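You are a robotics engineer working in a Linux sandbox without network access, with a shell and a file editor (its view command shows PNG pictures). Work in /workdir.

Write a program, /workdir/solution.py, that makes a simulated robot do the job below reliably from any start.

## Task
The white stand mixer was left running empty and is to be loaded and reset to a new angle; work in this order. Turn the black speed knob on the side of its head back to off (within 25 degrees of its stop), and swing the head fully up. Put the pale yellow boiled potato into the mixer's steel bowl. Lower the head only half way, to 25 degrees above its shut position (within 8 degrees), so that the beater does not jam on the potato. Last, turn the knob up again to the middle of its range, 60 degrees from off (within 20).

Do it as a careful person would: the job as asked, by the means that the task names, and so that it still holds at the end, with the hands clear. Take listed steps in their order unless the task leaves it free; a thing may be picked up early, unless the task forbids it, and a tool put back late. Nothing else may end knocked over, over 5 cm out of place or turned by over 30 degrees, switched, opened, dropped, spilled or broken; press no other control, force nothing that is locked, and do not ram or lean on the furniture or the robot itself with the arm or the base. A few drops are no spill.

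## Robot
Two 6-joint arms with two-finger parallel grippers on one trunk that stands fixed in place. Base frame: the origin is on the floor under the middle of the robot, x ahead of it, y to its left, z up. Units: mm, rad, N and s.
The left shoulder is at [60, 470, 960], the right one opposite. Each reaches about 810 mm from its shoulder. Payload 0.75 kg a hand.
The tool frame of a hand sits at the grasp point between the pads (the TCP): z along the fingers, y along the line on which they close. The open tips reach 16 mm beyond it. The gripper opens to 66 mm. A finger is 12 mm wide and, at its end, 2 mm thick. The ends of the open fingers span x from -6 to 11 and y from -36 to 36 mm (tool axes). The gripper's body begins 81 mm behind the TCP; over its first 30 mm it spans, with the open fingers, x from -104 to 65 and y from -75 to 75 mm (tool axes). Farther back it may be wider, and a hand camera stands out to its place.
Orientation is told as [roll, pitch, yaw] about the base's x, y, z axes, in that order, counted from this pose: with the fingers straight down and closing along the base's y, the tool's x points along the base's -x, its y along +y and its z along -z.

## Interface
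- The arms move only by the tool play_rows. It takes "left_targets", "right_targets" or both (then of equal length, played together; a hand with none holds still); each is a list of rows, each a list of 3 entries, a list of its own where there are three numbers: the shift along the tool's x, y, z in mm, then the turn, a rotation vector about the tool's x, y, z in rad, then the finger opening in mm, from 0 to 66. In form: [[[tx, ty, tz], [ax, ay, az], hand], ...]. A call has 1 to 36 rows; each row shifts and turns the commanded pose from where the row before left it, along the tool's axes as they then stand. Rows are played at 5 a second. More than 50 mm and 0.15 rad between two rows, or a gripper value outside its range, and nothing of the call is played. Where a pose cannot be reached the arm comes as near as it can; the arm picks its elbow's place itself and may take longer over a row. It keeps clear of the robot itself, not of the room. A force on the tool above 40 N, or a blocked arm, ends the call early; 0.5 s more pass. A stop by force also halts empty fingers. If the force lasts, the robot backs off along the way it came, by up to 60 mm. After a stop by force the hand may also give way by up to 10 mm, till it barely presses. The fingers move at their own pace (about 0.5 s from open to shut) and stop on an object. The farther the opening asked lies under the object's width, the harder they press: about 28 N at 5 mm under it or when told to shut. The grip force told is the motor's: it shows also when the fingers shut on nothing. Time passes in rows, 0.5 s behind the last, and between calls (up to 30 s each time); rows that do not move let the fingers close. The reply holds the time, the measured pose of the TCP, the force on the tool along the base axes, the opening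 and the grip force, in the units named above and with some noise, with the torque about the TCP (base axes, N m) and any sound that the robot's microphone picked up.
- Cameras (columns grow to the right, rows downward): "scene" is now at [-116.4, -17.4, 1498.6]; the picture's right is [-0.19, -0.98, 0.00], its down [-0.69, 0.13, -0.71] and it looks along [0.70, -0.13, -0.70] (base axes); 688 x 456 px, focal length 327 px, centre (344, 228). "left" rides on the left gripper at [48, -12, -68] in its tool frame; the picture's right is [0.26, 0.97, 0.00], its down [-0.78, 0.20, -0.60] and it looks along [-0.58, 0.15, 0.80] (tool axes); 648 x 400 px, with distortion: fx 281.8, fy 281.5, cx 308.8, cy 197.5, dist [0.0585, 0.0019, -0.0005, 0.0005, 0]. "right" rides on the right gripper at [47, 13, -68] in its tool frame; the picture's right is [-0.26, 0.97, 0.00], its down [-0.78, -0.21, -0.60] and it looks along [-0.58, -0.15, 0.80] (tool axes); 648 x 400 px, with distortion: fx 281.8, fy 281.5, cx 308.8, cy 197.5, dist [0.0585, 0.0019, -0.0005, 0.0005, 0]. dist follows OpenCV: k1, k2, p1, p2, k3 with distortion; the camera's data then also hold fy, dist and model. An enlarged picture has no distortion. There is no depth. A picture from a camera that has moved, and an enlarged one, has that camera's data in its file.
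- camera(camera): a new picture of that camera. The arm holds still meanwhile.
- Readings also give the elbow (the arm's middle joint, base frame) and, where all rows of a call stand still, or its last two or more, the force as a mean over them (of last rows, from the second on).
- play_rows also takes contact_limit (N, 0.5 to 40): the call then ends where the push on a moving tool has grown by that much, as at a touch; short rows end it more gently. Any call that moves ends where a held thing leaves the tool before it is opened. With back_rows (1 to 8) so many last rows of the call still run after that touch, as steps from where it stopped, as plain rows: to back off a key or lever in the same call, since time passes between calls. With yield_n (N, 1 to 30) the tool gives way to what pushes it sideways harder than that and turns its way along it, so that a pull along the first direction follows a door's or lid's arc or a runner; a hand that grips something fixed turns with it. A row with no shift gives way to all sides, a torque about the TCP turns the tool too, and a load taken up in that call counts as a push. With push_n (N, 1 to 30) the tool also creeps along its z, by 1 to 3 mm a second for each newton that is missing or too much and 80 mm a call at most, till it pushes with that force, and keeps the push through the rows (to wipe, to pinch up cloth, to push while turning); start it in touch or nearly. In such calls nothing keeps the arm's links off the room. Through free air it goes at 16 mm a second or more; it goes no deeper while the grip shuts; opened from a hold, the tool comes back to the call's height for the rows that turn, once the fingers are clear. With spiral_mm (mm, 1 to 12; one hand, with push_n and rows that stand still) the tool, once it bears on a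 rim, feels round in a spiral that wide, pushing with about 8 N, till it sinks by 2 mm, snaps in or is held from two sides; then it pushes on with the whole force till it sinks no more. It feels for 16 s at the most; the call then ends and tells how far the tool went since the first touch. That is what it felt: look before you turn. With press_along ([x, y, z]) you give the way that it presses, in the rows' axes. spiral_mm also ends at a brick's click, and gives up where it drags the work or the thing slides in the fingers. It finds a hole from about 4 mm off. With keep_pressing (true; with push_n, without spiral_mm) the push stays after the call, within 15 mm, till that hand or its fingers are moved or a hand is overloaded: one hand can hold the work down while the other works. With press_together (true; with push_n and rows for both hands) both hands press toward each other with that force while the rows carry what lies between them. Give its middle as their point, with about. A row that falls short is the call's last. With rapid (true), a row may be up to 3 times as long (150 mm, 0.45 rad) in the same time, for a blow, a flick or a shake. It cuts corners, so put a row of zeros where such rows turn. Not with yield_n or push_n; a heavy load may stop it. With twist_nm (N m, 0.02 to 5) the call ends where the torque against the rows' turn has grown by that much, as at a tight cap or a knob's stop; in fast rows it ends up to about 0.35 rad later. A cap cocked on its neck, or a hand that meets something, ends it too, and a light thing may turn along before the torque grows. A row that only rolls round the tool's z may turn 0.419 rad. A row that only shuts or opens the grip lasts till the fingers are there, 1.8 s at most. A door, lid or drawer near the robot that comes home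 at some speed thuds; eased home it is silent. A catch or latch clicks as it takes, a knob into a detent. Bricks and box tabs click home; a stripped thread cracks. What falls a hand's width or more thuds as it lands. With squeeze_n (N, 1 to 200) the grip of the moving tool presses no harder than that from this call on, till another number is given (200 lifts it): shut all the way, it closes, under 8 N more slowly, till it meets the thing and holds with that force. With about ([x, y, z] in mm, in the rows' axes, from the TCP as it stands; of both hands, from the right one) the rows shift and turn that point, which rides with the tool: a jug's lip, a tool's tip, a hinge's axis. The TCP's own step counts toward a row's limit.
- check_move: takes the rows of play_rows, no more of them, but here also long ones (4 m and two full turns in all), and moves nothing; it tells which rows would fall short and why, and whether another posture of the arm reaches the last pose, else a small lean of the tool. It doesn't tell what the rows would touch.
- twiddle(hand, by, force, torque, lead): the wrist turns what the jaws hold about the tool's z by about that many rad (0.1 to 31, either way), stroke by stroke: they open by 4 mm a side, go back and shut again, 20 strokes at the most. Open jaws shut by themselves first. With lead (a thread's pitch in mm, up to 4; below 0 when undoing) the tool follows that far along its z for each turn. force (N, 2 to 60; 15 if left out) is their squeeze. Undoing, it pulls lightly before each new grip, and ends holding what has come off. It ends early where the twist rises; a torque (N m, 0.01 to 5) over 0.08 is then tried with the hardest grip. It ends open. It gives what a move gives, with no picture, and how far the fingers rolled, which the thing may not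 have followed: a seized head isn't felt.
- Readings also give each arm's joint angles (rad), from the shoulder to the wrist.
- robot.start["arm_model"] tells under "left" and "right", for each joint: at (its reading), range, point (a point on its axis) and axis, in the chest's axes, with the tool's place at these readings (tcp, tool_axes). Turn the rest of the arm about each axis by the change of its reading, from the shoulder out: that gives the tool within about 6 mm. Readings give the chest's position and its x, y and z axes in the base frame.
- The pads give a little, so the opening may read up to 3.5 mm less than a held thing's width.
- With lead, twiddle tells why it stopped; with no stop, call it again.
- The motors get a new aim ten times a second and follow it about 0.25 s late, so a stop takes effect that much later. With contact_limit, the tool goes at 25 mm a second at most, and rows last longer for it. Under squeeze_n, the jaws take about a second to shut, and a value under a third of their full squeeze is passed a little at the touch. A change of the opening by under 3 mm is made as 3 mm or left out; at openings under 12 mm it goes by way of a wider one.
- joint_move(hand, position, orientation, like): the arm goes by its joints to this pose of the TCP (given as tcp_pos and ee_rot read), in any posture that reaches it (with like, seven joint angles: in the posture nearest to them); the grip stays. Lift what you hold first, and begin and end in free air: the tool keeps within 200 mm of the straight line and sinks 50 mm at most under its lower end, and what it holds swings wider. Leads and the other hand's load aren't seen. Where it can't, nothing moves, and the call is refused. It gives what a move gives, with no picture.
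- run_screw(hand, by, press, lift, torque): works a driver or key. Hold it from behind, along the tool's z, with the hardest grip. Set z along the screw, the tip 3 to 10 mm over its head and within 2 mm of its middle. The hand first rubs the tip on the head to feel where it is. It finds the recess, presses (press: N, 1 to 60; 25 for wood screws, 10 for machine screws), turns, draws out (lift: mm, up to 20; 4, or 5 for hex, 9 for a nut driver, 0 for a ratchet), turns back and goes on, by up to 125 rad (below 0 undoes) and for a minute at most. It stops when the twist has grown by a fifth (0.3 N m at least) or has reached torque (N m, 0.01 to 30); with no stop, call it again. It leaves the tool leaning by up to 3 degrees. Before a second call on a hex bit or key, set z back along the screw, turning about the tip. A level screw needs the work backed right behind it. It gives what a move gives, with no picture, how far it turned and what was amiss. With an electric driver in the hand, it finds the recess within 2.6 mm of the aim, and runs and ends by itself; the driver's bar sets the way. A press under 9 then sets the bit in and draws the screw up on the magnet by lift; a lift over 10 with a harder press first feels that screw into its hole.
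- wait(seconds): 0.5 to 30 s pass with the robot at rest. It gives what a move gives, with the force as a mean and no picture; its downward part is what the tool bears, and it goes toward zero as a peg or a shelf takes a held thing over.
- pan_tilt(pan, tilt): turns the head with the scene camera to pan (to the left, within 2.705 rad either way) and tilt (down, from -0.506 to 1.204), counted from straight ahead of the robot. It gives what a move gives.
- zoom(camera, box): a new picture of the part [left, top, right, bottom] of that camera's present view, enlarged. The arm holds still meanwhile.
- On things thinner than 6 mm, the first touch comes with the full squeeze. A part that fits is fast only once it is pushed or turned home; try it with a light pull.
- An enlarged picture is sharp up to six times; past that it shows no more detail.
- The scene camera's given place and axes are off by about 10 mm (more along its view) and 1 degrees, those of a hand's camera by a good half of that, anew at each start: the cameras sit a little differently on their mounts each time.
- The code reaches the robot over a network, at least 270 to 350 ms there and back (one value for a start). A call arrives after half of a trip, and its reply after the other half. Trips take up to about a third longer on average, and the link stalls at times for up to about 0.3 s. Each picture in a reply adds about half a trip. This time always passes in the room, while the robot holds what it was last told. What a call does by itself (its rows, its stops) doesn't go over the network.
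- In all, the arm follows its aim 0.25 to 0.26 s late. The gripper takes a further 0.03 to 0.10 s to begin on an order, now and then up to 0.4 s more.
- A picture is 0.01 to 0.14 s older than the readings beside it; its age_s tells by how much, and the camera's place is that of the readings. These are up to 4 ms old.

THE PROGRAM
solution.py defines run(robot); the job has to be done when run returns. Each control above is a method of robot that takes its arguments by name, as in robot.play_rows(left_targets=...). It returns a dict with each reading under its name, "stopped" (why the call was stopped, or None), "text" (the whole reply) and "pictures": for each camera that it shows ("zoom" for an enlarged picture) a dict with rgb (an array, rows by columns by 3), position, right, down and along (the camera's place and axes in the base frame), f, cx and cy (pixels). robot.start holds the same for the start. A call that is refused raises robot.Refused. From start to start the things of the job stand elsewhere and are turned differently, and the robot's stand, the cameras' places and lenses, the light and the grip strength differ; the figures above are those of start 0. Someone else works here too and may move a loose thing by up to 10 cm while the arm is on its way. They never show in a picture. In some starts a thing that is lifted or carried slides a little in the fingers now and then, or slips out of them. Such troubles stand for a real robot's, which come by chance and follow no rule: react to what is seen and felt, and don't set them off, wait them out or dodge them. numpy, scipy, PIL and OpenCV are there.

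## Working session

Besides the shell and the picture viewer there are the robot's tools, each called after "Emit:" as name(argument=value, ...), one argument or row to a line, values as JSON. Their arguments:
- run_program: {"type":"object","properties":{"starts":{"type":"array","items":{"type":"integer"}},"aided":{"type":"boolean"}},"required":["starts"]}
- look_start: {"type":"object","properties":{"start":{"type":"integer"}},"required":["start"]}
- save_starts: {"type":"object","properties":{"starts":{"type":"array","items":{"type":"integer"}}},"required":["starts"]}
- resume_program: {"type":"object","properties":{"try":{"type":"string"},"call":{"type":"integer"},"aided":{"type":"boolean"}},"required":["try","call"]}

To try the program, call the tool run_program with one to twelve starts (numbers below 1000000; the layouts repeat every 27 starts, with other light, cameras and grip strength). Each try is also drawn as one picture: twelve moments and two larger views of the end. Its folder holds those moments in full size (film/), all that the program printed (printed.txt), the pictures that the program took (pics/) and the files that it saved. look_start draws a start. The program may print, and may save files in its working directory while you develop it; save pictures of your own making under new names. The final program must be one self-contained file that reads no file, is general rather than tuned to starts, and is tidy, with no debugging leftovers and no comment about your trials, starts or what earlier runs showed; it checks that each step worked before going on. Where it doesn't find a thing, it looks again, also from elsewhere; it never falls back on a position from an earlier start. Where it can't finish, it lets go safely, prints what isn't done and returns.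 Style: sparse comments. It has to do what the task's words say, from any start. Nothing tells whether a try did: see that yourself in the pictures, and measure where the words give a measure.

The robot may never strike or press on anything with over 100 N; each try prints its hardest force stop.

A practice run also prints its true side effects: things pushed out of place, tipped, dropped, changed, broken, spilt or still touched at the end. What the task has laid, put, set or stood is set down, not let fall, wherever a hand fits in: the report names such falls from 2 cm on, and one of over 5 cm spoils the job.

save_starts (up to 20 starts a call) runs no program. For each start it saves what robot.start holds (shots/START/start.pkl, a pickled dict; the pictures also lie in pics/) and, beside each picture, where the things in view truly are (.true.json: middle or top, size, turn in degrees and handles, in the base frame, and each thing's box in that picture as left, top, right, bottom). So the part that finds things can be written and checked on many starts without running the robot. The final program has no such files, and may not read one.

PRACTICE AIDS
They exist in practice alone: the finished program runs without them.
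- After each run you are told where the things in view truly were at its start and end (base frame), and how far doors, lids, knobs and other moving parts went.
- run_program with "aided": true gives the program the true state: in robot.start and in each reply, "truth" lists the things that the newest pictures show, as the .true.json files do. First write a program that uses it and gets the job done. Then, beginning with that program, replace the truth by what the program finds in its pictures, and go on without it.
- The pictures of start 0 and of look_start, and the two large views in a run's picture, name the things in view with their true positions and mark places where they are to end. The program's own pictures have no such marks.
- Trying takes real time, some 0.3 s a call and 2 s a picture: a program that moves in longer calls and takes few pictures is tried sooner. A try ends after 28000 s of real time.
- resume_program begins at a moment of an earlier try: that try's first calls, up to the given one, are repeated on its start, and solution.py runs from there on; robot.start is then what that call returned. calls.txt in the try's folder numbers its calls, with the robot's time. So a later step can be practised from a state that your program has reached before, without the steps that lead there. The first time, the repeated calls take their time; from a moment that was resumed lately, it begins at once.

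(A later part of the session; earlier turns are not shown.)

```bash
cd /workdir && cat src/c_view.py src/c_wpotato.py
```

```text
# ---------------------------------------------------------------- pictures

def camera_pose(picture):
    return aim(picture["position"], picture["along"], np.array(picture["right"]))


class View:
    """A picture with its camera. screens are solids known to stand in the way."""

    def __init__(self, picture, camera=None, screens=()):
        self.rgb, self.screens = picture["rgb"], screens
        self.camera = camera_pose(picture) if camera is None else camera
        self.eye = self.camera[:3, 3]
        self.focal = np.array([picture["f"], picture.get("fy") or picture["f"]])
        self.centre = np.array([picture["cx"], picture["cy"]])
        self.dist = np.zeros(5) if picture.get("dist") is None else np.array(picture["dist"], float)
        self.size = np.array(self.rgb.shape[1::-1])
        self.image = cv2.GaussianBlur(np.sqrt(self.rgb.astype(np.float32) / 255), (0, 0), 0.9)

    def project(self, points):
        c = apply(inverse(self.camera), points)
        x, y = (c[..., i] / np.maximum(c[..., 2], 1) for i in (0, 1))
        k1, k2, p1, p2, k3 = self.dist
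        r = np.minimum(x * x + y * y, 4)
        g = 1 + k1 * r + k2 * r ** 2 + k3 * r ** 3
        bent = [x * g + 2 * p1 * x * y + p2 * (r + 2 * x * x), y * g + p1 * (r + 2 * y * y) + 2 * p2 * x * y]
        return np.stack(bent, -1) * self.focal + self.centre

    def rays(self, pixels):
        flat = ((np.asarray(pixels, float) - self.centre) / self.focal).reshape(-1, 1, 2)
        flat = cv2.undistortPoints(flat, np.eye(3), self.dist).reshape(-1, 2)
        return unit(np.column_stack([flat, np.ones(len(flat))])) @ self.camera[:3, :3].T

    def shows(self, pixels, margin=4):
        return ((pixels > margin) & (pixels < self.size - 1 - margin)).all(-1)

    def sample(self, pixels):
        p = pixels.astype(np.float32)
        return cv2.remap(self.image, p[..., 0], p[..., 1], cv2.INTER_LINEAR, borderMode=cv2.BORDER_REPLICATE)

    def trace(self, T, edges):
        """The outline points that fall in the picture, with their pixels and normals there."""
        place = edges[:, :3]
        pixel = self.project(apply(T, place))
        along = self.project(apply(T, place + 0.1 * edges[:, 3:6])) - pixel
        normal = unit(along[:, ::-1] * (1, -1) + 1e-9)
        outward = self.project(apply(T, place + 0.1 * edges[:, 6:9])) - pixel
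        normal *= np.where((outward * normal).sum(1) < 0, -1, 1)[:, None]
        keep = self.shows(pixel)
        return edges[keep], pixel[keep], normal[keep]

    def nearest_edges(self, pixel, normal, tone, reach):
        """How far along each normal the best edge lies, and its contrast."""
        s = np.arange(-reach - 1.5, reach + 1.6, 0.5)
        line = pixel[:, None] + s[None, :, None] * normal[:, None]
        along = normal[:, None, ::-1] * (1, -1)
        colour = sum(self.sample(line + o * along) for o in (-1.5, 0, 1.5)) / 3
        step = colour[:, :-2] - colour[:, 2:]
        contrast = np.where(tone[:, None] == 0, np.sqrt((step ** 2).mean(2)), tone[:, None] * step.mean(2))
        s = s[1:-1]
        a, b, c = contrast[:, :-2], contrast[:, 1:-1], contrast[:, 2:]
        merit = np.where((b >= a) & (b >= c) & (b > 0), np.sqrt(np.abs(b)), 0) * np.exp(-0.5 * (s[1:-1] / reach) ** 2)
        k, i = merit.argmax(1), np.arange(len(pixel))
        a, b, c = a[i, k], b[i, k], c[i, k]
        offset = s[k + 1] + 0.5 * np.clip(0.5 * (a - c) / np.minimum(a - 2 * b + c, -1e-6), -1, 1)
        return offset, b * (merit[i, k] > 0)

    def direction_maps(self, shrink):
        gx, gy = (cv2.Sobel(self.image, -1, *d) / 8 for d in ((1, 0), (0, 1)))
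        power = (gx ** 2 + gy ** 2).mean(2) + 0.008 ** 2
        maps = np.dstack([(gx ** 2 - gy ** 2).mean(2) / power, 2 * (gx * gy).mean(2) / power,
                          gx.mean(2) / np.sqrt(power), gy.mean(2) / np.sqrt(power)])
        return cv2.GaussianBlur(maps, (0, 0), 0.7 * shrink)[::shrink, ::shrink]


def scan(view, guesses, window, shrink, keep):
    """Slide each guess (pose, outline) over the picture; the best poses come first."""
    w = int(window / shrink)
    maps = np.pad(view.direction_maps(shrink), ((w, w + 1), (w, w + 1), (0, 0)))
    patches = np.lib.stride_tricks.sliding_window_view(maps, (2 * w + 1, 2 * w + 1), (0, 1))
    found = []
    for T, edges in guesses:
        edges, pixel, n = view.trace(T, edges)
        if len(edges) < 20:
            continue
        tone = edges[:, 9]
        weights = np.column_stack([n[:, 0] ** 2 - n[:, 1] ** 2, 2 * n[:, 0] * n[:, 1], -tone * n[:, 0], -tone * n[:, 1]])
        u, v = np.round(pixel / shrink).astype(int).T
        score = np.tensordot(weights.astype(np.float32), patches[v, u], 2) / (len(edges) + 30)
        dv, du = np.unravel_index(score.argmax(), score.shape)
        middle = apply(T, edges[:, :3].mean(0))
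        way = view.rays(view.project(middle) + (np.array([du, dv]) - w) * shrink)[0]
        depth = (middle - view.eye) @ view.camera[:3, 2]
        found.append((score.max(), pose(view.eye + way * depth / (way @ view.camera[:3, 2]) - middle) @ T))
    return [T for _, T in sorted(found, key=lambda item: -item[0])[:keep]]


def refine(view, outline_at, T, expected, about, spread, reaches=(9, 7, 5, 4, 3, 2)):
    """Pull an outline onto the picture's edges. spread: how far (mm, rad) T may lie from expected.

    Returns the pose and the share of the outline that has an edge under it."""
    stiffness = 1 / np.repeat(spread, 3) ** 2
    for count, reach in enumerate(reaches):
        if count % 3 == 0:
            model = outline_at(T)
        edges, pixel, normal = view.trace(T, model)
        if len(edges) < 20:
            return T, 0.0
        offset, contrast = view.nearest_edges(pixel, normal, edges[:, 9], reach)
        goal, trust = pixel + offset[:, None] * normal, np.minimum(contrast / 0.02, 1) ** 2

        def miss(P):
            return ((view.project(apply(P, edges[:, :3])) - goal) * normal).sum(1)

        J = np.column_stack([(miss(nudge(T, 1e-4 * e, about)) - miss(T)) / 1e-4 for e in np.eye(6)])
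        for _ in range(4):
            r = miss(T)
            weight = 0.15 * trust / (1 + (r / (0.35 * reach)) ** 2)
            off = T @ inverse(expected)
            away = np.r_[apply(off, about) - about, turn_of(off)]
            step = np.linalg.solve(J.T @ (weight[:, None] * J) + np.diag(stiffness), J.T @ (weight * r) + stiffness * away)
            T = nudge(T, -step, about)
    return T, float(np.mean((np.abs(miss(T)) < 1.3) & (contrast > 0.008)))


def best_fit(view, outline_at, guesses, expected, about, spread):
    fits = [refine(view, outline_at, T, T if expected is None else expected, about, spread) for T in guesses]
    return max(fits, key=lambda fit: fit[1], default=(expected, 0.0))


def outline_for(view, solids, spacing):
    def outline_at(T):
        back = inverse(T)
        return outline(solids + [solid.moved(back) for solid in view.screens], apply(back, view.eye), spacing)
    return outline_at


def upright(T):
    return aim(T[:3, 3], Z, T[:3, 0])


def locate(view, solids, expected, about, doubt):
    """Where the solids lie, if their point `about` is within doubt (mm) of where expected; with the support."""
    outline_at = outline_for(view, solids, 3)
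    edges, centre = outline_at(expected), apply(expected, about)
    sight = unit(centre - view.eye)
    guesses = [(nudge(expected, np.r_[d * sight, roll * sight], centre), edges)
               for d in np.linspace(-doubt, doubt, 11) for roll in np.linspace(-doubt, doubt, 5) * 0.13 * DEG]
    window = min(doubt * view.focal[0] / np.linalg.norm(centre - view.eye), 110)
    return best_fit(view, outline_at, scan(view, guesses, window, 3, 6), expected, centre, (doubt, 0.06))


def track(view, solids, expected, about):
    """Correct a pose that is already good to a few mm."""
    found, support = refine(view, outline_for(view, solids, 2), expected, expected, about, (4, 0.012),
                            (16, 12, 9, 7, 5, 4, 3, 2))
    return found if support > 0.6 else expected


def search_mixer(view):
    """The shut mixer anywhere within the arms' reach, with its knob toward the robot."""
    outline_at = outline_for(view, mixer_parts(0), 9)
    guesses = []
    for yaw in np.arange(85, 186, 10) * DEG:
        for x in (430, 650):
            for y in (-330, -110, 110, 330):
                at = shift(x, y, 1000) @ turn(yaw * Z) @ shift(-120)
                edges = outline_at(at)
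                guesses += [(pose((k - 1) * (at[:3, 3] - view.eye)) @ at, edges) for k in (0.86, 0.93, 1, 1.07, 1.15)]
    guesses = scan(view, guesses, 0.17 * view.focal[0], 2, 20)
    fits = [refine(view, outline_at, T, T, T[:3, 3], (60, 0.06), (5, 4, 3, 3, 2, 2)) for T in guesses]
    return max(fits, key=lambda fit: fit[1], default=(None, 0.0))


def fit_head(view, mixer):
    """The pose of the head at whichever angle it stands, with the support."""
    outline_at, middle = outline_for(view, HEAD, 4), apply(mixer, (100, 0, 100))
    heads = [mixer @ lifted(angle) for angle in np.arange(0, 53, 2.5) * DEG]
    window = 45 * view.focal[0] / np.linalg.norm(middle - view.eye)
    return best_fit(view, outline_at, scan(view, [(T, outline_at(T)) for T in heads], window, 3, 4), None, middle, (20, 0.04))


def fit_mount(view):
    """The true pose of a hand's camera in the tool frame, from a view given in that frame."""
    edges = fingertip_outline()
    guesses = [(pose(d * view.camera[:3, 2]), edges) for d in range(-16, 17, 2)]
    T, support = best_fit(view, lambda _: edges, scan(view, guesses, 56, 2, 4), np.eye(4), view.eye, (5, 0.008))
    return inverse(T) @ view.camera, support


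def fin_angle(view, head):
    """The knob's setting, from the way that the edges of its fin run."""
    s = np.arange(-12, 12.01, 0.25)
    x, z = np.meshgrid(s, s)
    face = np.stack([x, np.full(x.shape, FIN_TOP), z], -1) + KNOB
    grey = view.sample(view.project(apply(head, face))).mean(2)
    gz, gx = np.gradient(cv2.GaussianBlur(grey, (0, 0), 1))
    weight = np.hypot(gx, gz) * (np.hypot(x, z) < 11)
    angles = np.arange(-30, 150) * DEG
    votes = [(weight * np.exp(30 * (np.cos(2 * (np.arctan2(gz, gx) - angle)) - 1))).sum() for angle in angles]
    return angles[np.argmax(votes)], max(votes) / np.mean(votes)


def yellow_blobs(view):
    """The bulging parts of the outlines (pixels) of pale yellow patches."""
    red, green, blue = np.moveaxis(np.log(view.image ** 2 + 0.015), 2, 0)
    warm, yellow = red - green, 2 * green - red - blue
    yellow = yellow - np.median(yellow[np.abs(red - blue) < 0.6])
    mask = (yellow > 0.15) & (warm > -0.12) & (warm < 0.3) & (green > np.log(0.13))
    mask = cv2.morphologyEx(mask.astype(np.uint8), cv2.MORPH_OPEN, np.ones((5, 5), np.uint8))
    for contour in cv2.findContours(mask, cv2.RETR_EXTERNAL, cv2.CHAIN_APPROX_NONE)[0]:
        hull, rim = cv2.convexHull(contour), contour[::1 + len(contour) // 200, 0].astype(float)
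        depth = np.array([cv2.pointPolygonTest(hull, tuple(pixel), True) for pixel in rim])
        yield rim[(depth < 1.5 + len(contour) / 300) & view.shows(rim, 1)]


def fit_potato(view, rays, height, doubt):
    """The pose of a lying potato with this outline, and the share of its outline that is seen."""
    axis = np.linalg.lstsq(rays, np.ones(len(rays)), rcond=None)[0]
    way, spread = unit(axis), np.arccos(min(1 / np.linalg.norm(axis), 0.99999))
    slack = 0.025 + 0.6 / view.focal[0] / spread

    def miss(x):
        squash = turn(x[3] * Z)[:3, :3] / POTATO_RADII
        return (np.linalg.norm(np.cross((x[:3] - view.eye) @ squash, unit(rays @ squash)), axis=1) - 1) / slack

    def cost(x):
        return np.r_[np.arctan(miss(x)) * np.sqrt(8 / len(rays)), (x[2] - height) / doubt]

    start = view.eye + way * POTATO_RADII.mean() / np.sin(spread)
    x = min((least_squares(cost, np.r_[start, yaw], x_scale=(5, 5, 5, 1), max_nfev=40) for yaw in (0, 1, 2)),
            key=lambda fit: fit.cost).x
    around = rays[np.abs(miss(x)) < 1.5] @ aim(view.eye, x[:3] - view.eye, side_of(way))[:3, :2]
    sectors = np.histogram(np.arctan2(*around.T), 20, (-np.pi, np.pi))[0]
    return pose(x[:3]) @ turn(x[3] * Z), float(np.mean(sectors > 0))


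def find_potato(view, near, within, doubt, least=0.6):
    """The potato's pose if it lies within that far of a point and at about its height, else None."""
    found = []
    for rim in yellow_blobs(view):
        if len(rim) < 24:
            continue
        rays = view.rays(rim)
        for screen in view.screens:
            rays = rays[~screen.crosses(view.eye + 0 * rays, 300 * rays)]
        if len(rays) < 24 or np.linalg.norm(np.cross(near - view.eye, unit(rays.mean(0)))) > within + 20:
            continue
        T, share = fit_potato(view, rays, near[2], doubt)
        if share >= least and abs(T[2, 3] - near[2]) < 3 * doubt and np.linalg.norm(T[:3, 3] - near) < within:
            found.append((share, T))
    return max(found, key=lambda item: item[0], default=(0, None))[1]
```

```bash
cd /workdir && cat src/d_arm.py src/e_job.py
```

```text
# ---------------------------------------------------------------- arms

def between(A, B, stride, twist):
    """Poses from A (left out) to B in even steps."""
    D = inverse(A) @ B
    count = int(np.ceil(max(np.linalg.norm(D[:3, 3]) / stride, np.linalg.norm(turn_of(D)) / twist, 1)))
    return [A @ pose(D[:3, 3] * t) @ turn(turn_of(D) * t) for t in np.arange(1, count + 1) / count]


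def gap_between(A, B):
    D = inverse(A) @ B
    return np.linalg.norm(D[:3, 3]), np.linalg.norm(turn_of(D))


def twist_between(A, B):
    return np.r_[B[:3, 3] - A[:3, 3], 200 * turn_of(B @ inverse(A))]


class Arm:
    """One arm. Its poses are those that its motors report, which lie a little off the true ones."""

    def __init__(self, robot, side):
        self.robot, self.side, self.reply = robot, side, robot.start
        self.opening = OPEN
        self.home, self.home_joints = self.tool, self.joints
        self.rest = self.home
        self.model = robot.start["arm_model"][side]
        self.chest = np.array(robot.start["chest position"])
        self.shoulder = self.chest + self.model["point"][1]
        self.driven = np.ptp(self.model["range"], axis=1) > 0
        self.lead = np.zeros(7)
        picture = robot.start["pictures"][side]
        self.stated_mount = inverse(self.tool) @ camera_pose(picture)
        self.mount, self.mount_support = fit_mount(View(picture, self.stated_mount))

    def read(self, name):
        return self.reply[f"{self.side}_{name}"]

    @property
    def tool(self):
        return pose(self.read("tcp_pos"), Rotation.from_euler("xyz", self.read("ee_rot")).as_matrix() @ FINGERS_DOWN)

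    @property
    def joints(self):
        return np.array(self.read("joint angles"))

    def forward(self, joints):
        """The tool's pose and its Jacobian."""
        T, axes, points = pose(self.chest), [], []
        for angle, at, point, axis in zip(joints, self.model["at"], self.model["point"], self.model["axis"]):
            axes.append(T[:3, :3] @ axis)
            points.append(apply(T, point))
            T = T @ nudge(np.eye(4), np.r_[0, 0, 0, np.multiply(axis, angle - at)], np.array(point))
        T = T @ aim(self.model["tcp"], self.model["tool_axes"][2], np.array(self.model["tool_axes"][0]))
        return T, np.vstack([np.cross(axes, T[:3, 3] - points).T, 200 * np.transpose(axes)])

    def solve(self, target, joints):
        """Joint angles near the given ones for a pose, and the room (rad) that they leave; below 0 if out of reach."""
        low, high = np.transpose(self.model["range"])
        for _ in range(40):
            T, J = self.forward(joints)
            error = twist_between(T, target)
            if np.linalg.norm(error) < 0.5:
                room = np.minimum(joints - low, high - joints)[self.driven].min()
                return joints, min(room, abs(joints[5]), joints[3] - 0.32)
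            step = J.T @ np.linalg.solve(J @ J.T + 30 * np.eye(6), error)
            joints = np.clip(joints + step * min(1, 0.4 / np.abs(step).max()), low, high)
        return joints, -1.0

    def room_along(self, poses, joints):
        least = np.inf
        for T in poses[:1] + [T for A, B in zip(poses, poses[1:]) for T in between(A, B, 50, 0.2)]:
            joints, room = self.solve(T, joints)
            least = min(least, room)
            if least < 0:
                break
        return least

    def play(self, rows, **options):
        for i in range(0, len(rows), 36):
            self.reply = self.robot.play_rows(**{f"{self.side}_targets": rows[i:i + 36]}, **options)
            if self.reply["stopped"] or "out of reach" in self.reply["text"]:
                return False
        return True

    def still(self, count):
        return [[[0, 0, 0], [0, 0, 0], self.opening]] * count

    def friction(self, joints):
        """How far each joint's command has to lead it, to move it down and to move it up."""
        wrist = apply(self.forward(joints)[0], -200 * Z)
        arm = np.hypot(*(wrist - self.shoulder)[:2])
        return (np.array([-0.002, -0.003 - 9e-5 * arm, 0, -0.015, 0, -0.004, 0]),
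                np.array([0.002, -0.004, 0, 0.003, 0, 0.004, 0]))

    def joint_step(self, joints, start, end):
        J = self.forward(joints)[1] * self.driven
        return J.T @ np.linalg.solve(J @ J.T + 30 * np.eye(6), twist_between(start, end))

    def command(self, T, joints, lead):
        return nudge(T, self.forward(joints)[1] @ lead / [1, 1, 1, 200, 200, 200], T[:3, 3])

    def move(self, *targets, stride=25, twist=0.12, **options):
        """Go through poses in straight lines, leading each joint by its friction; False if cut short."""
        last, joints, lead, owed = self.tool, self.joints, self.lead, np.zeros(7)
        commands = [self.command(last, joints, lead)]
        for target in targets:
            for T in between(last, target, stride, twist):
                step = self.joint_step(joints, last, T)
                owed += step
                moves = np.abs(owed) > 0.0015
                low, high = self.friction(joints)
                lead, before = np.where(moves, np.where(owed > 0, high, low), lead), lead
                if np.abs(lead - before).max() > 0.012:
                    commands.append(self.command(last, joints, lead))
                last, joints, owed = T, joints + step, owed * ~moves
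                commands.append(self.command(last, joints, lead))
        commands[1:] = [T for A, B in zip(commands, commands[1:]) for T in between(A, B, 45, 0.14)]
        steps = [inverse(A) @ B for A, B in zip(commands, commands[1:])]
        done = self.play([[D[:3, 3].tolist(), turn_of(D).tolist(), self.opening] for D in steps] + self.still(1), **options)
        lead = lead + self.joint_step(self.joints, self.tool, last) if done else 0 * lead
        self.lead = np.clip(lead, *self.friction(self.joints))
        return done

    def reach(self, target, within=2.5, stride=12, twist=0.12):
        """Move, and make up for what is left by sag and friction."""
        for _ in range(3):
            held = self.holds_potato()
            blocked = not self.move(target, stride=stride, twist=twist) and held == self.holds_potato()
            distance, angle = gap_between(self.tool, target)
            if blocked or distance < within and angle < 2 * DEG:
                break
        if distance > within + 6 or angle > 6 * DEG:
            raise Trouble(f"the {self.side} hand stopped {distance:.0f} mm short")

    def jump(self, target, like):
        like = self.solve(target, np.array(like, float))[0]
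        with warnings.catch_warnings():
            warnings.simplefilter("ignore")
            angles = Rotation.from_matrix(target[:3, :3] @ FINGERS_DOWN).as_euler("xyz")
        self.reply = self.robot.joint_move(hand=self.side, position=target[:3, 3].tolist(),
                                           orientation=angles.tolist(), like=like.tolist())
        self.lead = np.clip(self.joint_step(self.joints, self.tool, target), *self.friction(self.joints))

    def grip(self, opening, rows=4, **options):
        self.opening = float(opening)
        self.play(self.still(rows), **options)
        return self.read("finger_gap")

    def holds_potato(self):
        return self.opening == 0 and 34 < self.read("finger_gap") < 61

    def look(self):
        picture = self.robot.camera(camera=self.side)["pictures"][self.side]
        tool = camera_pose(picture) @ inverse(self.stated_mount)
        screens = finger_solids(self.read("finger_gap"))
        if self.holds_potato():
            screens.append(potato_solid(5).moved(pose(HOLD)))
        return View(picture, tool @ self.mount, [screen.moved(tool) for screen in screens])

    def withdraw(self, distance, *via):
        """Back off along the fingers, then go to the place of rest."""
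        if gap_between(self.tool, self.rest)[0] > 30:
            self.move(self.tool @ shift(z=-distance), stride=15)
            self.move(*via, self.rest, stride=35)


# ---------------------------------------------------------------- grips

def knob_grip(setting, back=0):
    return knob_frame(setting) @ aim((0, 90 + back, 0), -Y, -Z)


def handle_grip(back=0):
    return shift(300, 22, 56) @ lifted(-10 * DEG) @ aim((0, 0, 0), (-0.47, -0.88, 0), X) @ shift(z=-back)


def holding(x, y, z, bearing, tilt, roll):
    """A hand with the potato at x, y, z. Its wrist lies toward bearing and tilt from straight above (degrees)."""
    return (shift(x, y, z) @ turn(bearing * DEG * Z) @ turn(tilt * DEG * Y) @ turn(roll * DEG * Z)
            @ turn(np.pi * X) @ pose(-HOLD))


MEETING = {"left": holding(400, 100, 20, -50, 30, 0), "right": holding(400, 100, 20, 130, 90, 90)}
# The hand only fits between the rim and the raised beater when it comes in flat and then screws itself down.
INTO_BOWL = [holding(*row) for row in (
    (150, 180, 60, 110, 65, 20), (145, 90, 40, 110, 75, 25), (168, 11, 9, 109, 79, 31), (180, -30, 14, 113, 80, 32),
    (194, -40, -3, 113, 84, 34), (204, -44, -27, 117, 79, 48), (211, -45, -53, 121, 70, 56),
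    (216, -50, -78, 122, 59, 60), (222, -51, -105, 120, 49, 63), (215, -46, -131, 120, 41, 52),
    (211, -36, -152, 119, 35, 36))]
HAND_CORNERS = np.vstack([box((-20, 20), (-76, 76), (-75, -100)), box((-25, 32), (-52, 52), (-48,)),
                          box((0,), (-36, 36), (16,)), box((-104, 65), (0,), (-85, -125))])
BESIDE_KNOB = knob_grip(30 * DEG, 130)
WRIST_BENT_UP = (0.2, 0.1, 0, 2.2, -0.7, -0.9, 1.2)


# ---------------------------------------------------------------- the job

class Job:
    def __init__(self, robot):
        self.robot = robot
        self.left, self.right = Arm(robot, "left"), Arm(robot, "right")
        self.mixer, self.head_angle = None, 0.0
        self.picked_at = None

    def scene_views(self):
        """The head camera's present view, then views in other directions."""
        for direction in (None, (0, 0.7), (-0.5, 0.7), (0.5, 0.7), (-0.1, 0.45)):
            if direction:
                self.robot.pan_tilt(pan=direction[0], tilt=direction[1])
            yield View(self.robot.camera(camera="scene")["pictures"]["scene"])

    def find_mixer(self):
        for view in self.scene_views():
            found, support = search_mixer(view)
            if support > 0.72:
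                self.mixer = upright(found)
                return
        raise Trouble("the mixer is not in sight")

    def get_ready(self):
        self.right.rest = self.mixer @ BESIDE_KNOB
        self.right.jump(self.right.rest, WRIST_BENT_UP)

    def measure_head(self):
        corners = apply(self.mixer, box((-110, 310), (-70, 70), (-20, 290)))
        for view in self.scene_views():
            pixels = view.project(corners)
            low, high = np.clip([pixels.min(0), pixels.max(0)], 0, view.size).astype(int).tolist()
            if min(np.subtract(high, low)) < 80:
                continue
            head, support = fit_head(View(self.robot.zoom(camera="scene", box=low + high)["pictures"]["zoom"]), self.mixer)
            if support > 0.6:
                self.head_angle = np.arcsin(head[2, 0])
                self.mixer = upright(head)
                return self.head_angle
        raise Trouble("the mixer's head is not in sight")

    def sight(self, solids, frame, about, station, doubt):
        """Take the right hand to a station in a frame and measure that frame from there, or from beside it."""
        for aside in (0, 20, -20):
            self.right.reach(frame @ station @ shift(y=aside, z=-abs(aside)), within=8, stride=25)
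            view = self.right.look()
            found, support = locate(view, solids, frame, about, doubt + abs(aside))
            if support > 0.5:
                return found, view
        raise Trouble("the hand's camera does not find the mixer")

    def set_knob(self, goal):
        arm, head = self.right, self.mixer @ lifted(self.head_angle)
        setting, about = KNOB_MIDDLE - goal, KNOB + 70 * Y
        try:
            head, _ = self.sight(HEAD, head, about, knob_grip(setting, 100), 55)
            for _ in range(4):
                head, view = self.sight(HEAD, head, about, knob_grip(setting, 40), 15)
                setting = fin_angle(view, head)[0]
                if abs(setting - goal) < 8 * DEG:
                    return
                arm.reach(head @ knob_grip(setting), stride=8)
                if 22 < arm.grip(0, squeeze_n=200) < 37:
                    past_stop = 3 * DEG if goal == 0 else 0
                    arm.move(arm.tool @ turn((goal - past_stop - setting) * Z), twist=0.08)
                    setting = goal
                arm.grip(OPEN)
            raise Trouble("the knob does not follow")
        finally:
            arm.grip(OPEN, rows=1)
            arm.withdraw(70)

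    def set_head(self, goal):
        for _ in range(3):
            self.move_head(goal)
            if abs(self.measure_head() - goal) < 4 * DEG:
                return
        raise Trouble(f"the head stands at {self.head_angle / DEG:.0f} degrees")

    def move_head(self, goal):
        arm, head = self.right, self.mixer @ lifted(self.head_angle)
        via = self.mixer @ lifted(10 * DEG) @ handle_grip(130)  # keeps the wrist from passing through straight
        try:
            arm.move(via, stride=35)
            head, _ = self.sight(HEAD, head, HANDLE, handle_grip(130), 55)
            head, _ = self.sight(HEAD, head, HANDLE, handle_grip(55), 15)
            arm.grip(50, rows=1)
            arm.reach(head @ handle_grip(), stride=8)
            if not 6 < arm.grip(0, squeeze_n=200) < 16:
                raise Trouble("the hand missed the handle")
            self.swing(head, goal)
        finally:
            arm.grip(50)
            arm.move(arm.tool @ shift(z=-50), stride=12)
            arm.opening = OPEN
            arm.withdraw(70, via)

    def swing(self, head, goal):
        """Carry the held handle round the hinge. The soft arm lags behind its orders by the load that it bears."""
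        arm = self.right

        def bearing():
            x, _, z = apply(inverse(head), arm.tool[:3, 3])
            return np.arctan2(z, x)

        def advance(step):
            return arm.move(head @ lifted(step) @ inverse(head) @ arm.tool, stride=7)

        zero, reached, lag = bearing() - self.head_angle, self.head_angle, 0.0
        way = np.sign(goal - reached)
        end = goal + 6 * DEG if goal == HEAD_UP else goal
        while way * (end - reached) > 0.7 * DEG and lag < 11 * DEG:
            step = np.clip(0.5 * way * (goal - reached), 1.5 * DEG, 7 * DEG)
            if not advance(way * step):
                return
            gain = way * (bearing() - zero - reached)
            reached, lag = reached + way * gain, lag + step - gain
            if way > 0 and reached > HEAD_UP - 6 * DEG and gain < 0.4 * step and lag > 3.5 * DEG:
                break
        advance(-0.5 * way * lag)

    def table_views(self):
        """Views of the table from the head, then from the left hand."""
        yield from self.scene_views()
        for y in (-200, -380):
            self.left.reach(self.mixer @ holding(400, y, 30, -20, 10, 0), within=15, stride=35)
            yield self.left.look()

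    def search_potato(self):
        middle = apply(self.mixer, (150, -100, TABLE_Z + POTATO_RADII[2]))
        for view in self.table_views():
            potato = find_potato(view, middle, 550, 20)
            if potato is not None:
                return potato
        raise Trouble("the potato is not in sight")

    def choose_grasp(self, potato, joints):
        """Bearing, tilt and roll of a grasp that the arm has room for, clear of the mixer, across the narrow way."""
        arm, place = self.left, potato[:3, 3]
        toward = np.arctan2(*(arm.shoulder - place)[1::-1]) / DEG

        def merit(grasp):
            grip = holding(*place, *grasp)
            room = arm.room_along([grip @ shift(30, 0, -100), grip, shift(z=70) @ grip], joints)
            corners = apply(inverse(self.mixer) @ grip, HAND_CORNERS)
            clear = min(solid.distance(corners).min() for solid in STAND + [BASE])
            width = np.linalg.norm(grip[:3, 1] @ potato[:3, :3] * POTATO_RADII)
            return (2 * min(room, 0.35) + min(clear, 35) / 50 - 0.06 * width
                    - abs(grasp[0] - toward) / 400 - abs(grasp[1] - 30) / 200)

        return max(((toward + off, tilt, 0) for off in range(-60, 61, 15) for tilt in (20, 30, 40, 50)), key=merit)

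    def close_on_potato(self, arm, potato, grip_at):
        """Approach the potato, looking again at each stop, and take it gently."""
        for back in (95, 45):
            arm.reach(grip_at(potato) @ shift(0.3 * (back - 45), 0, -back), within=6)
            potato = find_potato(arm.look(), potato[:3, 3], 45, 30, least=0.45)
            if potato is None:
                raise Trouble("the potato is not where it was")
        arm.reach(grip_at(potato), stride=8)
        arm.grip(0, rows=9, squeeze_n=POTATO_SQUEEZE)
        if not arm.holds_potato():
            raise Trouble("the hand missed the potato")

    def pick_potato(self):
        arm = self.left
        try:
            potato = self.search_potato()
            overview = holding(*potato[:3, 3], np.arctan2(*(arm.shoulder - potato[:3, 3])[1::-1]) / DEG, 15, 0)
            arm.reach(overview @ shift(100, 0, -170), within=15, stride=35)
            potato = find_potato(arm.look(), potato[:3, 3], 190, 30)
            if potato is None:
                raise Trouble("the potato is not where it was")
            grasp = self.choose_grasp(potato, arm.joints)
            self.close_on_potato(arm, potato, lambda seen: holding(*seen[:3, 3], *grasp))
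            self.picked_at = arm.tool
            arm.move(shift(z=70) @ arm.tool, stride=10)
            if not arm.holds_potato():
                raise Trouble("the potato slipped out")
        except Trouble:
            arm.grip(OPEN)
            arm.withdraw(80)
            raise

    def way_to_meeting(self):
        """From above where the potato lay, round the front of the beater."""
        y = apply(inverse(self.mixer), self.picked_at[:3, 3])[1]
        return [shift(z=70) @ self.picked_at, self.mixer @ holding(400, y / 2, -60, -35, 25, 0), self.mixer @ MEETING["left"]]

    def hand_over(self, giver, taker):
        """The giver stands at the meeting place."""
        grip = self.mixer @ MEETING[taker.side]
        potato = pose(apply(giver.tool, HOLD))
        try:
            taker.reach(grip @ shift(50, 0, -150), within=10, stride=30)
            potato = find_potato(taker.look(), potato[:3, 3], 80, 30, least=0.45)
            if potato is None:
                raise Trouble("the other hand does not see the potato")
            self.close_on_potato(taker, potato, lambda seen: pose(seen[:3, 3], grip[:3, :3]) @ pose(-HOLD))
        except Trouble:
            taker.grip(OPEN)
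            taker.withdraw(100)
            raise
        giver.grip(OPEN)
        giver.withdraw(100)

    def put_in_bowl(self):
        arm, parts, mixer = self.right, mixer_parts(HEAD_UP), self.mixer
        way_out, seen = [], False
        try:
            mixer, _ = self.sight(parts, mixer, BOWL, INTO_BOWL[0], 55)
            for last, station in zip(INTO_BOWL, INTO_BOWL[1:]):
                way_out.insert(0, last)
                arm.reach(mixer @ station, within=4, stride=8, twist=0.05)
                if station[2, 3] > BOWL[2] - 30:
                    mixer = track(arm.look(), parts, mixer, arm.tool[:3, 3])
                elif station[2, 3] < BOWL[2] - 70 and not arm.holds_potato():
                    break
            arm.grip(max(arm.read("finger_gap") + 13, 54), rows=5)
        finally:
            for station in way_out:
                arm.move(mixer @ station, stride=8, twist=0.05)
                if arm.opening > 0 and not seen and station[2, 3] < BOWL[2]:
                    seen = find_potato(arm.look(), apply(mixer, BOWL_FLOOR), 60, 20, least=0.3) is not None
            arm.withdraw(40)
        arm.grip(OPEN, rows=1)
        if not seen:
            raise Trouble("the potato is not seen in the bowl")

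    def load_potato(self):
        if not self.right.holds_potato():
            if not self.left.holds_potato():
                self.pick_potato()
                self.left.move(*self.way_to_meeting()[1:], stride=20, twist=0.08)
            if not self.left.holds_potato():
                self.left.grip(OPEN)
                self.left.withdraw(50)
                raise Trouble("the potato slipped out")
            self.hand_over(self.left, self.right)
        self.put_in_bowl()


def run(robot):
    job = Job(robot)
    steps = [("find the mixer", job.find_mixer),
             ("bring the right hand up", job.get_ready),
             ("turn the knob off", lambda: job.set_knob(0)),
             ("swing the head up", lambda: job.set_head(HEAD_UP)),
             ("put the potato into the bowl", job.load_potato),
             ("lower the head half way", lambda: job.set_head(HEAD_HALF)),
             ("turn the knob to its middle", lambda: job.set_knob(KNOB_MIDDLE))]
    for i, (name, step) in enumerate(steps):
        for _ in range(3):
            try:
                step()
                break
            except (Trouble, robot.Refused) as trouble:
                print(f"Could not {name}: {trouble}")
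        else:
            print("Not done:", ", ".join(name for name, _ in steps[i:]))
            return
    print("Done.")
```

```bash
cd /workdir && cat dev/hooks.py dev/dbg.py dev/load.py dev/r1.py dev/r2.py dev/e9.py
```

```text
np.set_printoptions(precision=1, suppress=True, linewidth=200)
import pickle, traceback
REC = []
def _wrap(name, after):
    f = globals()[name]
    def g(*a, **k):
        r = f(*a, **k); after(r, *a, **k); return r
    globals()[name] = g
def _label(im, text):
    im = cv2.resize(im, None, fx=min(648 / im.shape[1], 400 / im.shape[0]), fy=min(648 / im.shape[1], 400 / im.shape[0]), interpolation=cv2.INTER_AREA)
    cv2.putText(im, '%d %s' % (len(LOG), text), (4, 22), 0, 0.8, (255, 255, 0), 2); LOG.append(im)
def _slim(view): return {k: v for k, v in view.__dict__.items() if k not in ('image', 'screens')}, [s.points for s in view.screens]
def _locate(r, view, solids, expected, about, doubt):
    print(' #%d locate sup %.2f' % (len(LOG), r[1]), apply(inverse(expected) @ r[0], about) - about, diff(expected, r[0])[3:])
    REC.append(('locate', _slim(view), solids is HEAD, expected, about, doubt, r))
    _label(overlay(view, r[0], outline_for(view, solids, 3)(r[0])), 'locate')
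def _track(r, view, solids, expected, about):
    print(' #%d track' % len(LOG), apply(inverse(r), about) - apply(inverse(expected), about), diff(expected, r)[3:])
    _label(overlay(view, r, outline_for(view, solids, 3)(r)), 'track')
def _head(r, view, mixer):
    print(' #%d head sup %.2f angle %.1f' % (len(LOG), r[1], np.arcsin(r[0][2, 0]) / DEG), diff(mixer, upright(r[0])))
    _label(overlay(view, r[0], outline_for(view, HEAD, 4)(r[0])), 'head')
def _potato(r, view, near, within, doubt, least=0.6):
    im = view.rgb.copy()
    for rim in yellow_blobs(view):
        for u in rim.astype(int): cv2.circle(im, tuple(u.tolist()), 1, (255, 0, 0), -1)
    REC.append(('potato', _slim(view), near, within, doubt, least, r))
    if r is not None:
        s = Solid('p', 0, *(ring(z * Z, Z, np.sqrt(1 - z * z), 24) * POTATO_RADII for z in np.sin(np.linspace(-1.5, 1.5, 15))))
        for u in view.trace(r, outline([s], apply(inverse(r), view.eye), 4))[1]: cv2.circle(im, tuple(np.round(u).astype(int).tolist()), 1, (0, 0, 255), -1)
    print(' #%d potato' % len(LOG), None if r is None else (r[:3, 3], r[:3, 3] - near, round(turn_of(r)[2] / DEG)))
    _label(im, 'potato')
_wrap('locate', _locate); _wrap('track', _track); _wrap('fit_head', _head); _wrap('find_potato', _potato)
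_wrap('fin_angle', lambda r, view, head: (print(' fin', np.array(r) / (DEG, 1)), REC.append(('fin', _slim(view), head, r))))
_wrap('search_mixer', lambda r, view: print(' search %.2f' % r[1], r[0][:3, 3]))
def _method(cls, name, after):
    f = getattr(cls, name)
    def g(self, *a, **k):
        r = f(self, *a, **k); after(self, r, *a, **k); return r
    setattr(cls, name, g)
PEAK = [0]
def _play(self, r, rows, **k):
    F = np.array(self.read('ft_force')); PEAK[0] = max(PEAK[0], np.linalg.norm(F))
    heard = [l for l in self.reply['text'].split('\n') if 'heard' in l]
    if not r or heard: print('  !!' if not r else '  ..', self.side, 't', self.reply['time'], self.reply['stopped'], heard, 'F', F, 'q', np.round(self.joints, 2).tolist(), '' if r else self.reply['text'][:250].replace('\n', '|'))
_method(Arm, 'play', _play)
_method(Arm, 'grip', lambda self, r, o, **k: o == 0 and print(' grip', self.side, r, self.read('finger_force'), 't', self.reply['time']))
def _peak(name):
    def after(self, r, *a, **k):
        print('==', name, 't', max(self.right.reply['time'], self.left.reply['time']), 'peak F %.0f' % PEAK[0], '' if r is None else r, 'gaps', self.left.read('finger_gap'), self.right.read('finger_gap')); PEAK[0] = 0
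    return after
for _n in ('set_knob', 'swing', 'pick_potato', 'choose_grasp', 'hand_over', 'put_in_bowl'): _method(Job, _n, _peak(_n))
_run = run
def run(robot):
    try: (MAIN if 'MAIN' in globals() else _run)(robot)
    except Exception: print(traceback.format_exc())
    if LOG: tile(LOG, 6, 'log.jpg', 0.5)
    for i, im in enumerate(LOG): cv2.imwrite('l%02d.jpg' % i, im[..., ::-1])
    pickle.dump(REC, open('rec.pkl', 'wb'))
_swing = Job.swing
def _sw(self, head, goal):
    arm = self.right; mv = arm.move; p0 = apply(inverse(head), arm.tool[:3, 3]); out = []; total = [0]
    def move(T, **k):
        a = apply(inverse(head), arm.tool[:3, 3]); b = apply(inverse(head), T[:3, 3]); total[0] += np.arctan2(b[2], b[0]) - np.arctan2(a[2], a[0])
        r = mv(T, **k); p = apply(inverse(head), arm.tool[:3, 3]); t = np.arctan2(p[2], p[0]); F = np.array(arm.read('ft_force')) @ head[:3, :3]
        got = t - np.arctan2(p0[2], p0[0])
        out.append('%.1f/%.1f/%.0f,%.0f,%.0f' % ((got + self.head_angle) / DEG, (total[0] - got) / DEG, F @ (-np.sin(t), 0, np.cos(t)), F @ (np.cos(t), 0, np.sin(t)), F[1])); return r
    arm.move = move
    try: _swing(self, head, goal)
    finally: del arm.move; print(' swing', ' '.join(out))
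Job.swing = _sw
_run2 = run
def run(robot):
    import io, contextlib
    buf = io.StringIO()
    with contextlib.redirect_stdout(buf): _run2(robot)
    open('full.txt', 'w').write(buf.getvalue())
    print('\n'.join(l[:210] for l in buf.getvalue().split('\n') if l and (l[0] not in ' =' or l.startswith('  !!') or l.startswith('  File') or 'thud' in l)))
np.set_printoptions(precision=2, suppress=True, linewidth=200)
def overlay(view, T, edges, gamma=0.8):
    im = (255 * (view.rgb / 255.) ** gamma).astype(np.uint8).copy()
    for u in view.trace(T, edges)[1]: cv2.circle(im, (int(round(u[0])), int(round(u[1]))), 1, (0, 255, 0), -1)
    return im
def tile(ims, cols, name, sc=1):
    ims = [cv2.resize(i, None, fx=sc, fy=sc, interpolation=cv2.INTER_AREA) for i in ims]
    h = max(i.shape[0] for i in ims); w = max(i.shape[1] for i in ims)
    M = np.zeros((h * -(-len(ims) // cols), w * cols, 3), np.uint8)
    for k, i in enumerate(ims): M[k // cols * h:][:i.shape[0], k % cols * w:][:, :i.shape[1]] = i
    cv2.imwrite(name, M[..., ::-1])
def true_mixer(things):
    h = [t for t in things if t['name'] == 'stand mixer head'][0]
    return aim(h['pivot'], Z, np.cross(Z, h['axis']))
def diff(A, B):
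    D = inverse(A) @ B
    return np.r_[D[:3, 3], turn_of(D) / DEG]
LOG = []
def st(tag, A):
    r = A.reply; h = A.side
    print(tag, 't', r['time'], 'F', r[h + '_ft_force'], 'T', r[h + '_wrist_torque'], 'gap', r[h + '_finger_gap'], r[h + '_finger_force'], 'q', np.round(A.joints, 2), 'stop', r['stopped'], [l for l in r['text'].split('\n') if 'sound' in l or 'hear' in l])
def see(A, solids, T, about, doubt, tag):
    v, tool = A.look()
    T2, sup = measure(v, tool, A.opening, solids, T, about, doubt)
    print(tag, 'support %.2f' % sup, 'moved', apply(inverse(T) @ T2, about) - about, diff(T, T2)[3:], 'tool in model', apply(inverse(T2), tool[:3, 3]))
    LOG.append(overlay(v, T2, outline_for(v, solids, 3, [f.moved(tool) for f in finger_solids(A.opening)])(T2)))
    return T2

def beater_solids(spin):
    half = np.array([(0, 0, -62), (43, 0, -69), (50, 0, -78), (50, 0, -126), (45.5, 0, -138), (16, 0, -163), (0, 0, -167)])
    place = shift(206) @ turn(spin * Z)
    return (tubes("beater", 0, apply(place, np.vstack([half, half[-2::-1] * (-1, 1, 1)])), 4)
            + tubes("beater", 0, apply(place, half[[0, -1]]), 3.7))
import glob, pickle, json, time
exec(''.join(open(f).read() for f in sorted(glob.glob('/workdir/src/*.py'))))
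exec(open('/workdir/dev/dbg.py').read())
exec(open('/workdir/dev/load.py').read())
class Rb: pass
rb=Rb(); rb.start=pickle.load(open('shots/2/start.pkl','rb'))
R=Arm(rb,'right'); L=Arm(rb,'left')
PIVS=[[626,-216,992],[661,-180,992],[626,-145,992],[590,-180,992],[590,-110,992]]
for yaw in (28,40):
  for d in (0,-10,-20):
    GH=lambda a,out: lifted(a)@shift(300,22,56)@lifted(d*DEG)@aim((0,0,0),(-np.sin(yaw*DEG),-np.cos(yaw*DEG),0),X)@shift(z=-out)
    s=''
    for p in PIVS:
        M=aim(p,Z,np.array([-1.,1,0])); q=np.array([1.2,.4,0,1.75,1.2,-1,.7]); least=9
        for a in range(0,56,5):
            q,r=R.solve(M@GH(a*DEG,0),q); least=min(least,r)
            if a==50: q50=q
        qs,r2=R.solve(M@GH(50*DEG,120),q)
        s+=' | %.2f %.2f q4 %.2f q3 %.2f'%(least,r2,q50[4],q50[3])
    print(yaw,d,s)
P=[]
for i in range(27):
    t=json.load(open(glob.glob('shots/%d/pics/*scene*.true.json'%i)[0]))['things']
    p=[x for x in t if 'potato' in x['name']][0]; M=true_mixer(t); c=np.array(p['centre'])
    P.append(np.r_[i,c[:2],p['yaw'],np.hypot(*(c-L.shoulder)[:2]),apply(inverse(M),c)[:2],M[:2,3]])
print(np.round(P).astype(int))
exec(open('/workdir/dev/load.py').read())
class Rb: pass
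rb=Rb(); rb.start=pickle.load(open('shots/2/start.pkl','rb'))
J=Job(rb); R,L=J.right,J.left
PIVS=[[626,-216,992],[661,-180,992],[626,-145,992],[590,-180,992],[590,-110,992]]
HP=np.vstack([HAND_CORNERS,box((-30,30),(-30,30),(-200,))])
def walk(A,q,path,M,a):
    S=[s for s in mixer_parts(a)]+[BASE]+[b.moved(lifted(a)) for b in beater_solids(0)]
    low,high=np.transpose(A.model['range']); worst=(9,); cl=[]; big=0
    for k,(P,Q) in enumerate(zip(path,path[1:])):
        c=999
        for T in between(P,Q,25,0.12):
            q0=q; q,r=A.solve(T,q); big=max(big,np.abs(q-q0).max())
            if r<worst[0]: worst=(r,k,q)
            c=min(c,min(s.distance(apply(inverse(M)@T,HP)).min() for s in S))
        cl.append(int(c))
    return 'room %.2f seg %d %s step %.2f clear %d %d'%(*worst,big,cl[0],cl[-1])
for p in PIVS:
    M=aim(p,Z,np.array([-1.,1,0])); print(p); hub=M@BESIDE_KNOB; q,r=R.solve(hub,np.array(WRIST_BENT_UP))
    S=mixer_parts(0); print('  hub',q,min(min(s.distance(apply(inverse(M)@R.forward(R.home_joints+(q-R.home_joints)*t)[0],HP)).min() for s in S) for t in np.linspace(0,1,30)))
    for a,k0,k1 in ((0,60,0),(25,0,60)):
        H=M@lifted(a*DEG); print('  knob',walk(R,q,[hub,H@knob_grip(k0*DEG,100),H@knob_grip(k0*DEG),H@knob_grip(k1*DEG),H@knob_grip(k1*DEG,110),hub],M,a*DEG))
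    for a,b in ((0,52),(50,25)):
        print('  handle',walk(R,q,[hub,M@lifted(10*DEG)@handle_grip(130),M@lifted(a*DEG)@handle_grip(130)]+[M@lifted(x*DEG)@handle_grip() for x in np.linspace(a,b,8)]+[M@lifted(b*DEG)@handle_grip(120),M@lifted(10*DEG)@handle_grip(130),hub],M,a*DEG))
    g=M@MEETING['right']; print('  take',walk(R,q,[hub,g@shift(50,0,-150),g]+[M@k for k in INTO_BOWL+INTO_BOWL[::-1]]+[M@INTO_BOWL[0]@shift(z=-40),hub],M,50*DEG))
def MAIN(robot):
    now = robot.start; robot.start = pickle.load(open('/workdir/shots/17/start.pkl', 'rb'))
    R = Arm(robot, 'right'); R.reply = now; R.opening = 0
    head = [r for r in pickle.load(open('/workdir/runs/016_start17/rec.pkl', 'rb')) if r[0] == 'locate'][4][-1][0]
    p0 = apply(inverse(head), R.tool[:3, 3]); T0 = R.tool
    for step in (7, 7, 7, 7, 7, 7, 4, 2, 2, 2, 2, 2):
        ok = R.move(head @ lifted(step * DEG) @ inverse(head) @ R.tool, stride=7, yield_n=4)
        p = apply(inverse(head), R.tool[:3, 3]); t = np.arctan2(p[2], p[0]); F = np.array(R.read('ft_force')) @ head[:3, :3]; a = t - np.arctan2(p0[2], p0[0])
        print(step, ok, 'at %.1f' % (a / DEG), 'F', np.array([F @ (-np.sin(t), 0, np.cos(t)), F @ (np.cos(t), 0, np.sin(t)), F[1]]), 'off', diff(head @ lifted(a) @ inverse(head) @ T0, R.tool), R.reply['time'])
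        if not ok: break
    print(R.reply['text'][-300:].replace('\n', '|'))
```

View /workdir/start0/pics/000_scene.png

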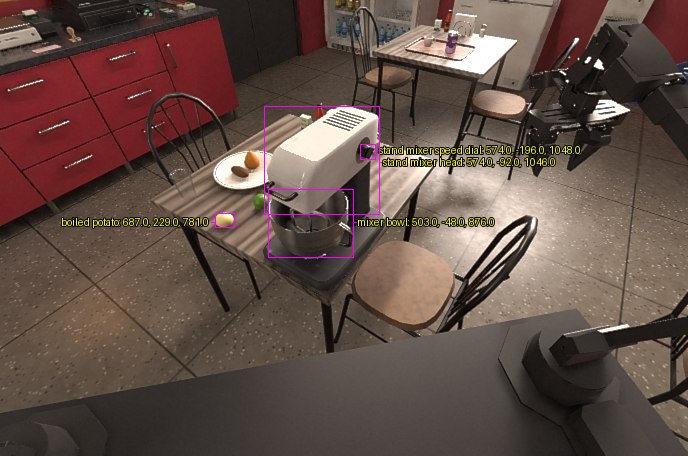

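```bash
cd /workdir && ls runs && ls runs/016_start17 && cat runs/016_start17/full.txt | cut -c1-260 && python3 - <<'E'
import json,glob
t=json.load(open(glob.glob('shots/0/pics/*scene*.true.json')[0]))
for x in t['things']: print(x)
E
```

```text
003_start0
004_start0
005_start2
006_start0
007_start2
008_start2
009_start2
010_start2
011_start2
012_start2
013_start0
013_start2
014_start2
015_start2
016_start0
016_start1
016_start10
016_start17
016_start3
016_start5
017_start0
018_start0
019_start17
calls.txt
film
film.png
full.txt
l00.jpg
l01.jpg
l02.jpg
l03.jpg
l04.jpg
l05.jpg
l06.jpg
l07.jpg
l08.jpg
l09.jpg
l10.jpg
l11.jpg
l12.jpg
l13.jpg
l14.jpg
l15.jpg
l16.jpg
l17.jpg
l18.jpg
l19.jpg
l20.jpg
l21.jpg
l22.jpg
l23.jpg
l24.jpg
l25.jpg
l26.jpg
log.jpg
pics
printed.txt
rec.pkl
solution.py
 search 0.89 [ 643.6 -230.6  972.4]
 #0 locate sup 0.60 [37.1 -9.  10.6] [ 3.  -8.1 -1. ]
 #1 locate sup 0.75 [-1.1  3.6  0.3] [0.  3.4 1.7]
 fin [52.   2.1]
 grip right 29.9 30.8 t 20.3
  .. right t 25.8 None ['heard: click'] F [-1.  -1.3 -7.7] q [0.29, 0.18, 0.0, 2.1, -0.74, -0.78, 0.57] 
 #2 locate sup 0.76 [-1.1  1.7 -0.9] [0.8 0.  1. ]
 fin [-1.   6.1]
== set_knob t 33.6 peak F 15  gaps 66.1 65.9
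 #3 locate sup 0.75 [45.8 -2.7 26.2] [-2.7 -4.1  4.4]
 #4 locate sup 0.57 [-3.9 -4.8 -3.1] [ 0.   0.3 -0.8]
 grip right 10.6 30.8 t 49.1
  !! right t 67.0 stopped in row 4 (right hand): the force on the tool passed its limit at 40 N (the readings are from after the stop); the commanded pose is now the measured one [] F [2.6 0.6 2.7] q [0.79, 0.12, 0.0, 1.24, 2.5, -0.57, -0.22] time: 67.0|left_t
== swing t 67.0 peak F 38  gaps 66.1 10.8
 swing 2.9/4.1/-19,-2,14 10.9/3.1/-18,-2,1 18.7/2.3/-16,-6,-2 26.6/1.4/-15,-8,1 34.0/1.0/-14,-9,2 42.2/-0.2/-11,-13,6 48.6/-2.7/-8,-21,30 50.7/-3.3/3,2,-2
 #5 head sup 0.83 angle 50.0 [-1.  -0.5 -1.   0.   0.   0.4]
 #6 potato (array([568.9, 117.7, 768.5]), array([-39.6, 172.1,   7.6]), 62)
 #7 potato (array([552.1, 130.9, 781.1]), array([-16.9,  13.2,  12.6]), 54)
== choose_grasp t 84.8 peak F 18 (np.float64(145.42783339528805), 30, 0) gaps 66.1 65.7
 #8 potato (array([555.4, 137.5, 781.3]), array([3.3, 6.6, 0.2]), 53)
 #9 potato (array([556.7, 138.2, 782.2]), array([1.4, 0.7, 0.9]), 55)
 grip left 47.7 6.5 t 100.8
== pick_potato t 103.5 peak F 22  gaps 47.7 65.7
 #10 potato (array([273.6, -20.3, 981.7]), array([-18.5,   0.4, -11.3]), 23)
 #11 potato (array([275.2, -15.2, 979.8]), array([ 1.6,  5.1, -1.9]), -12)
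 #12 potato (array([278.4, -18.8, 980.1]), array([ 3.2, -3.6,  0.3]), 4)
 grip right 42.7 5.4 t 128.5
== hand_over t 137.8 peak F 20  gaps 65.7 42.7
 #13 locate sup 0.84 [26.9  2.2  5.4] [ 3.  -2.3 -1.2]
 #14 track [-5.1  0.7 -4.7] [ 0.2 -0.4  0.4]
 #15 track [-1.   0.8 -3.4] [-0.1 -0.3  0.1]
 #16 track [ 1.   0.9 -0.6] [-0.2  0.5  0. ]
 #17 track [-0.   0.  -0.5] [-0.1 -0.1 -0. ]
 #18 track [-0.3  0.   0.9] [ 0.1  0.1 -0. ]
 #19 track [-0.2 -0.3 -0.2] [-0.1  0.1 -0. ]
 #20 potato (array([486.7, -49.9, 816.5]), array([20.1, 13.4, -5.2]), 24)
== put_in_bowl t 208.4 peak F 23  gaps 65.7 66.1
 #21 locate sup 0.84 [42.  -6.2  0.3] [-2.6 -2.5  1.5]
 #22 locate sup 0.71 [-1.4 -1.6 -4.5] [-0.   0.1 -0.4]
 grip right 10.6 30.8 t 225.6
== swing t 238.8 peak F 20  gaps 65.7 10.6
 swing 45.2/-2.2/3,1,-14 38.0/-2.0/6,4,-2 31.3/-1.8/8,1,3 28.0/-1.6/7,3,1 26.2/-1.4/6,2,1 24.2/-0.9/7,2,-1 24.2/-0.4/-2,-7,11
 #23 head sup 0.71 angle 25.4 [-0.7  0.5 -0.4  0.   0.  -0.5]
 #24 locate sup 0.77 [38.8 -4.6 -6.7] [ 4.9 -5.   0.2]
 #25 locate sup 0.79 [-2.1  0.3  1.7] [-0.1 -0.5  0.3]
 fin [-2.   4.6]
 grip right 30.1 31.6 t 261.1
  .. right t 265.2 None ['heard: click'] F [2.7 2.2 4.6] q [0.2, 0.19, 0.0, 2.0, -0.95, -0.81, 2.32] 
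 #26 locate sup 0.71 [ 0.8 -0.7 -0.6] [-1.   1.6 -0.7]
 fin [59.  6.]
== set_knob t 276.0 peak F 17  gaps 65.7 66.1
Done.
{'name': 'stand mixer speed dial', 'centre': [574.0, -196.0, 1048.0], 'handles': [[575.0, -195.0, 1048.0]], 'moves': 'turns', 'axis': [0.71, 0.71, 0.0], 'pivot': [582.0, -188.0, 1048.0], 'now': 60.0, 'shut_open': [0.0, 120.0], 'box': [360, 144, 375, 159]}
{'name': 'stand mixer head', 'centre': [574.0, -92.0, 1046.0], 'handles': [[448.0, 33.0, 1048.0]], 'moves': 'turns', 'axis': [0.71, 0.71, 0.0], 'pivot': [661.0, -180.0, 992.0], 'now': -0.0, 'shut_open': [0.0, 50.0], 'box': [264, 106, 379, 214]}
{'name': 'boiled potato', 'centre': [687.0, 229.0, 781.0], 'size': [50.0, 57.0, 43.0], 'yaw': -178.0, 'tilt': 0, 'foot_top_z': [760.0, 803.0], 'box': [215, 213, 234, 227]}
{'name': 'mixer bowl', 'centre': [503.0, -48.0, 876.0], 'size': [237.0, 200.0, 150.0], 'yaw': -135.0, 'tilt': 0, 'foot_top_z': [800.0, 951.0], 'handles': [[424.0, -127.0, 900.0]], 'box': [268, 189, 353, 257]}
```

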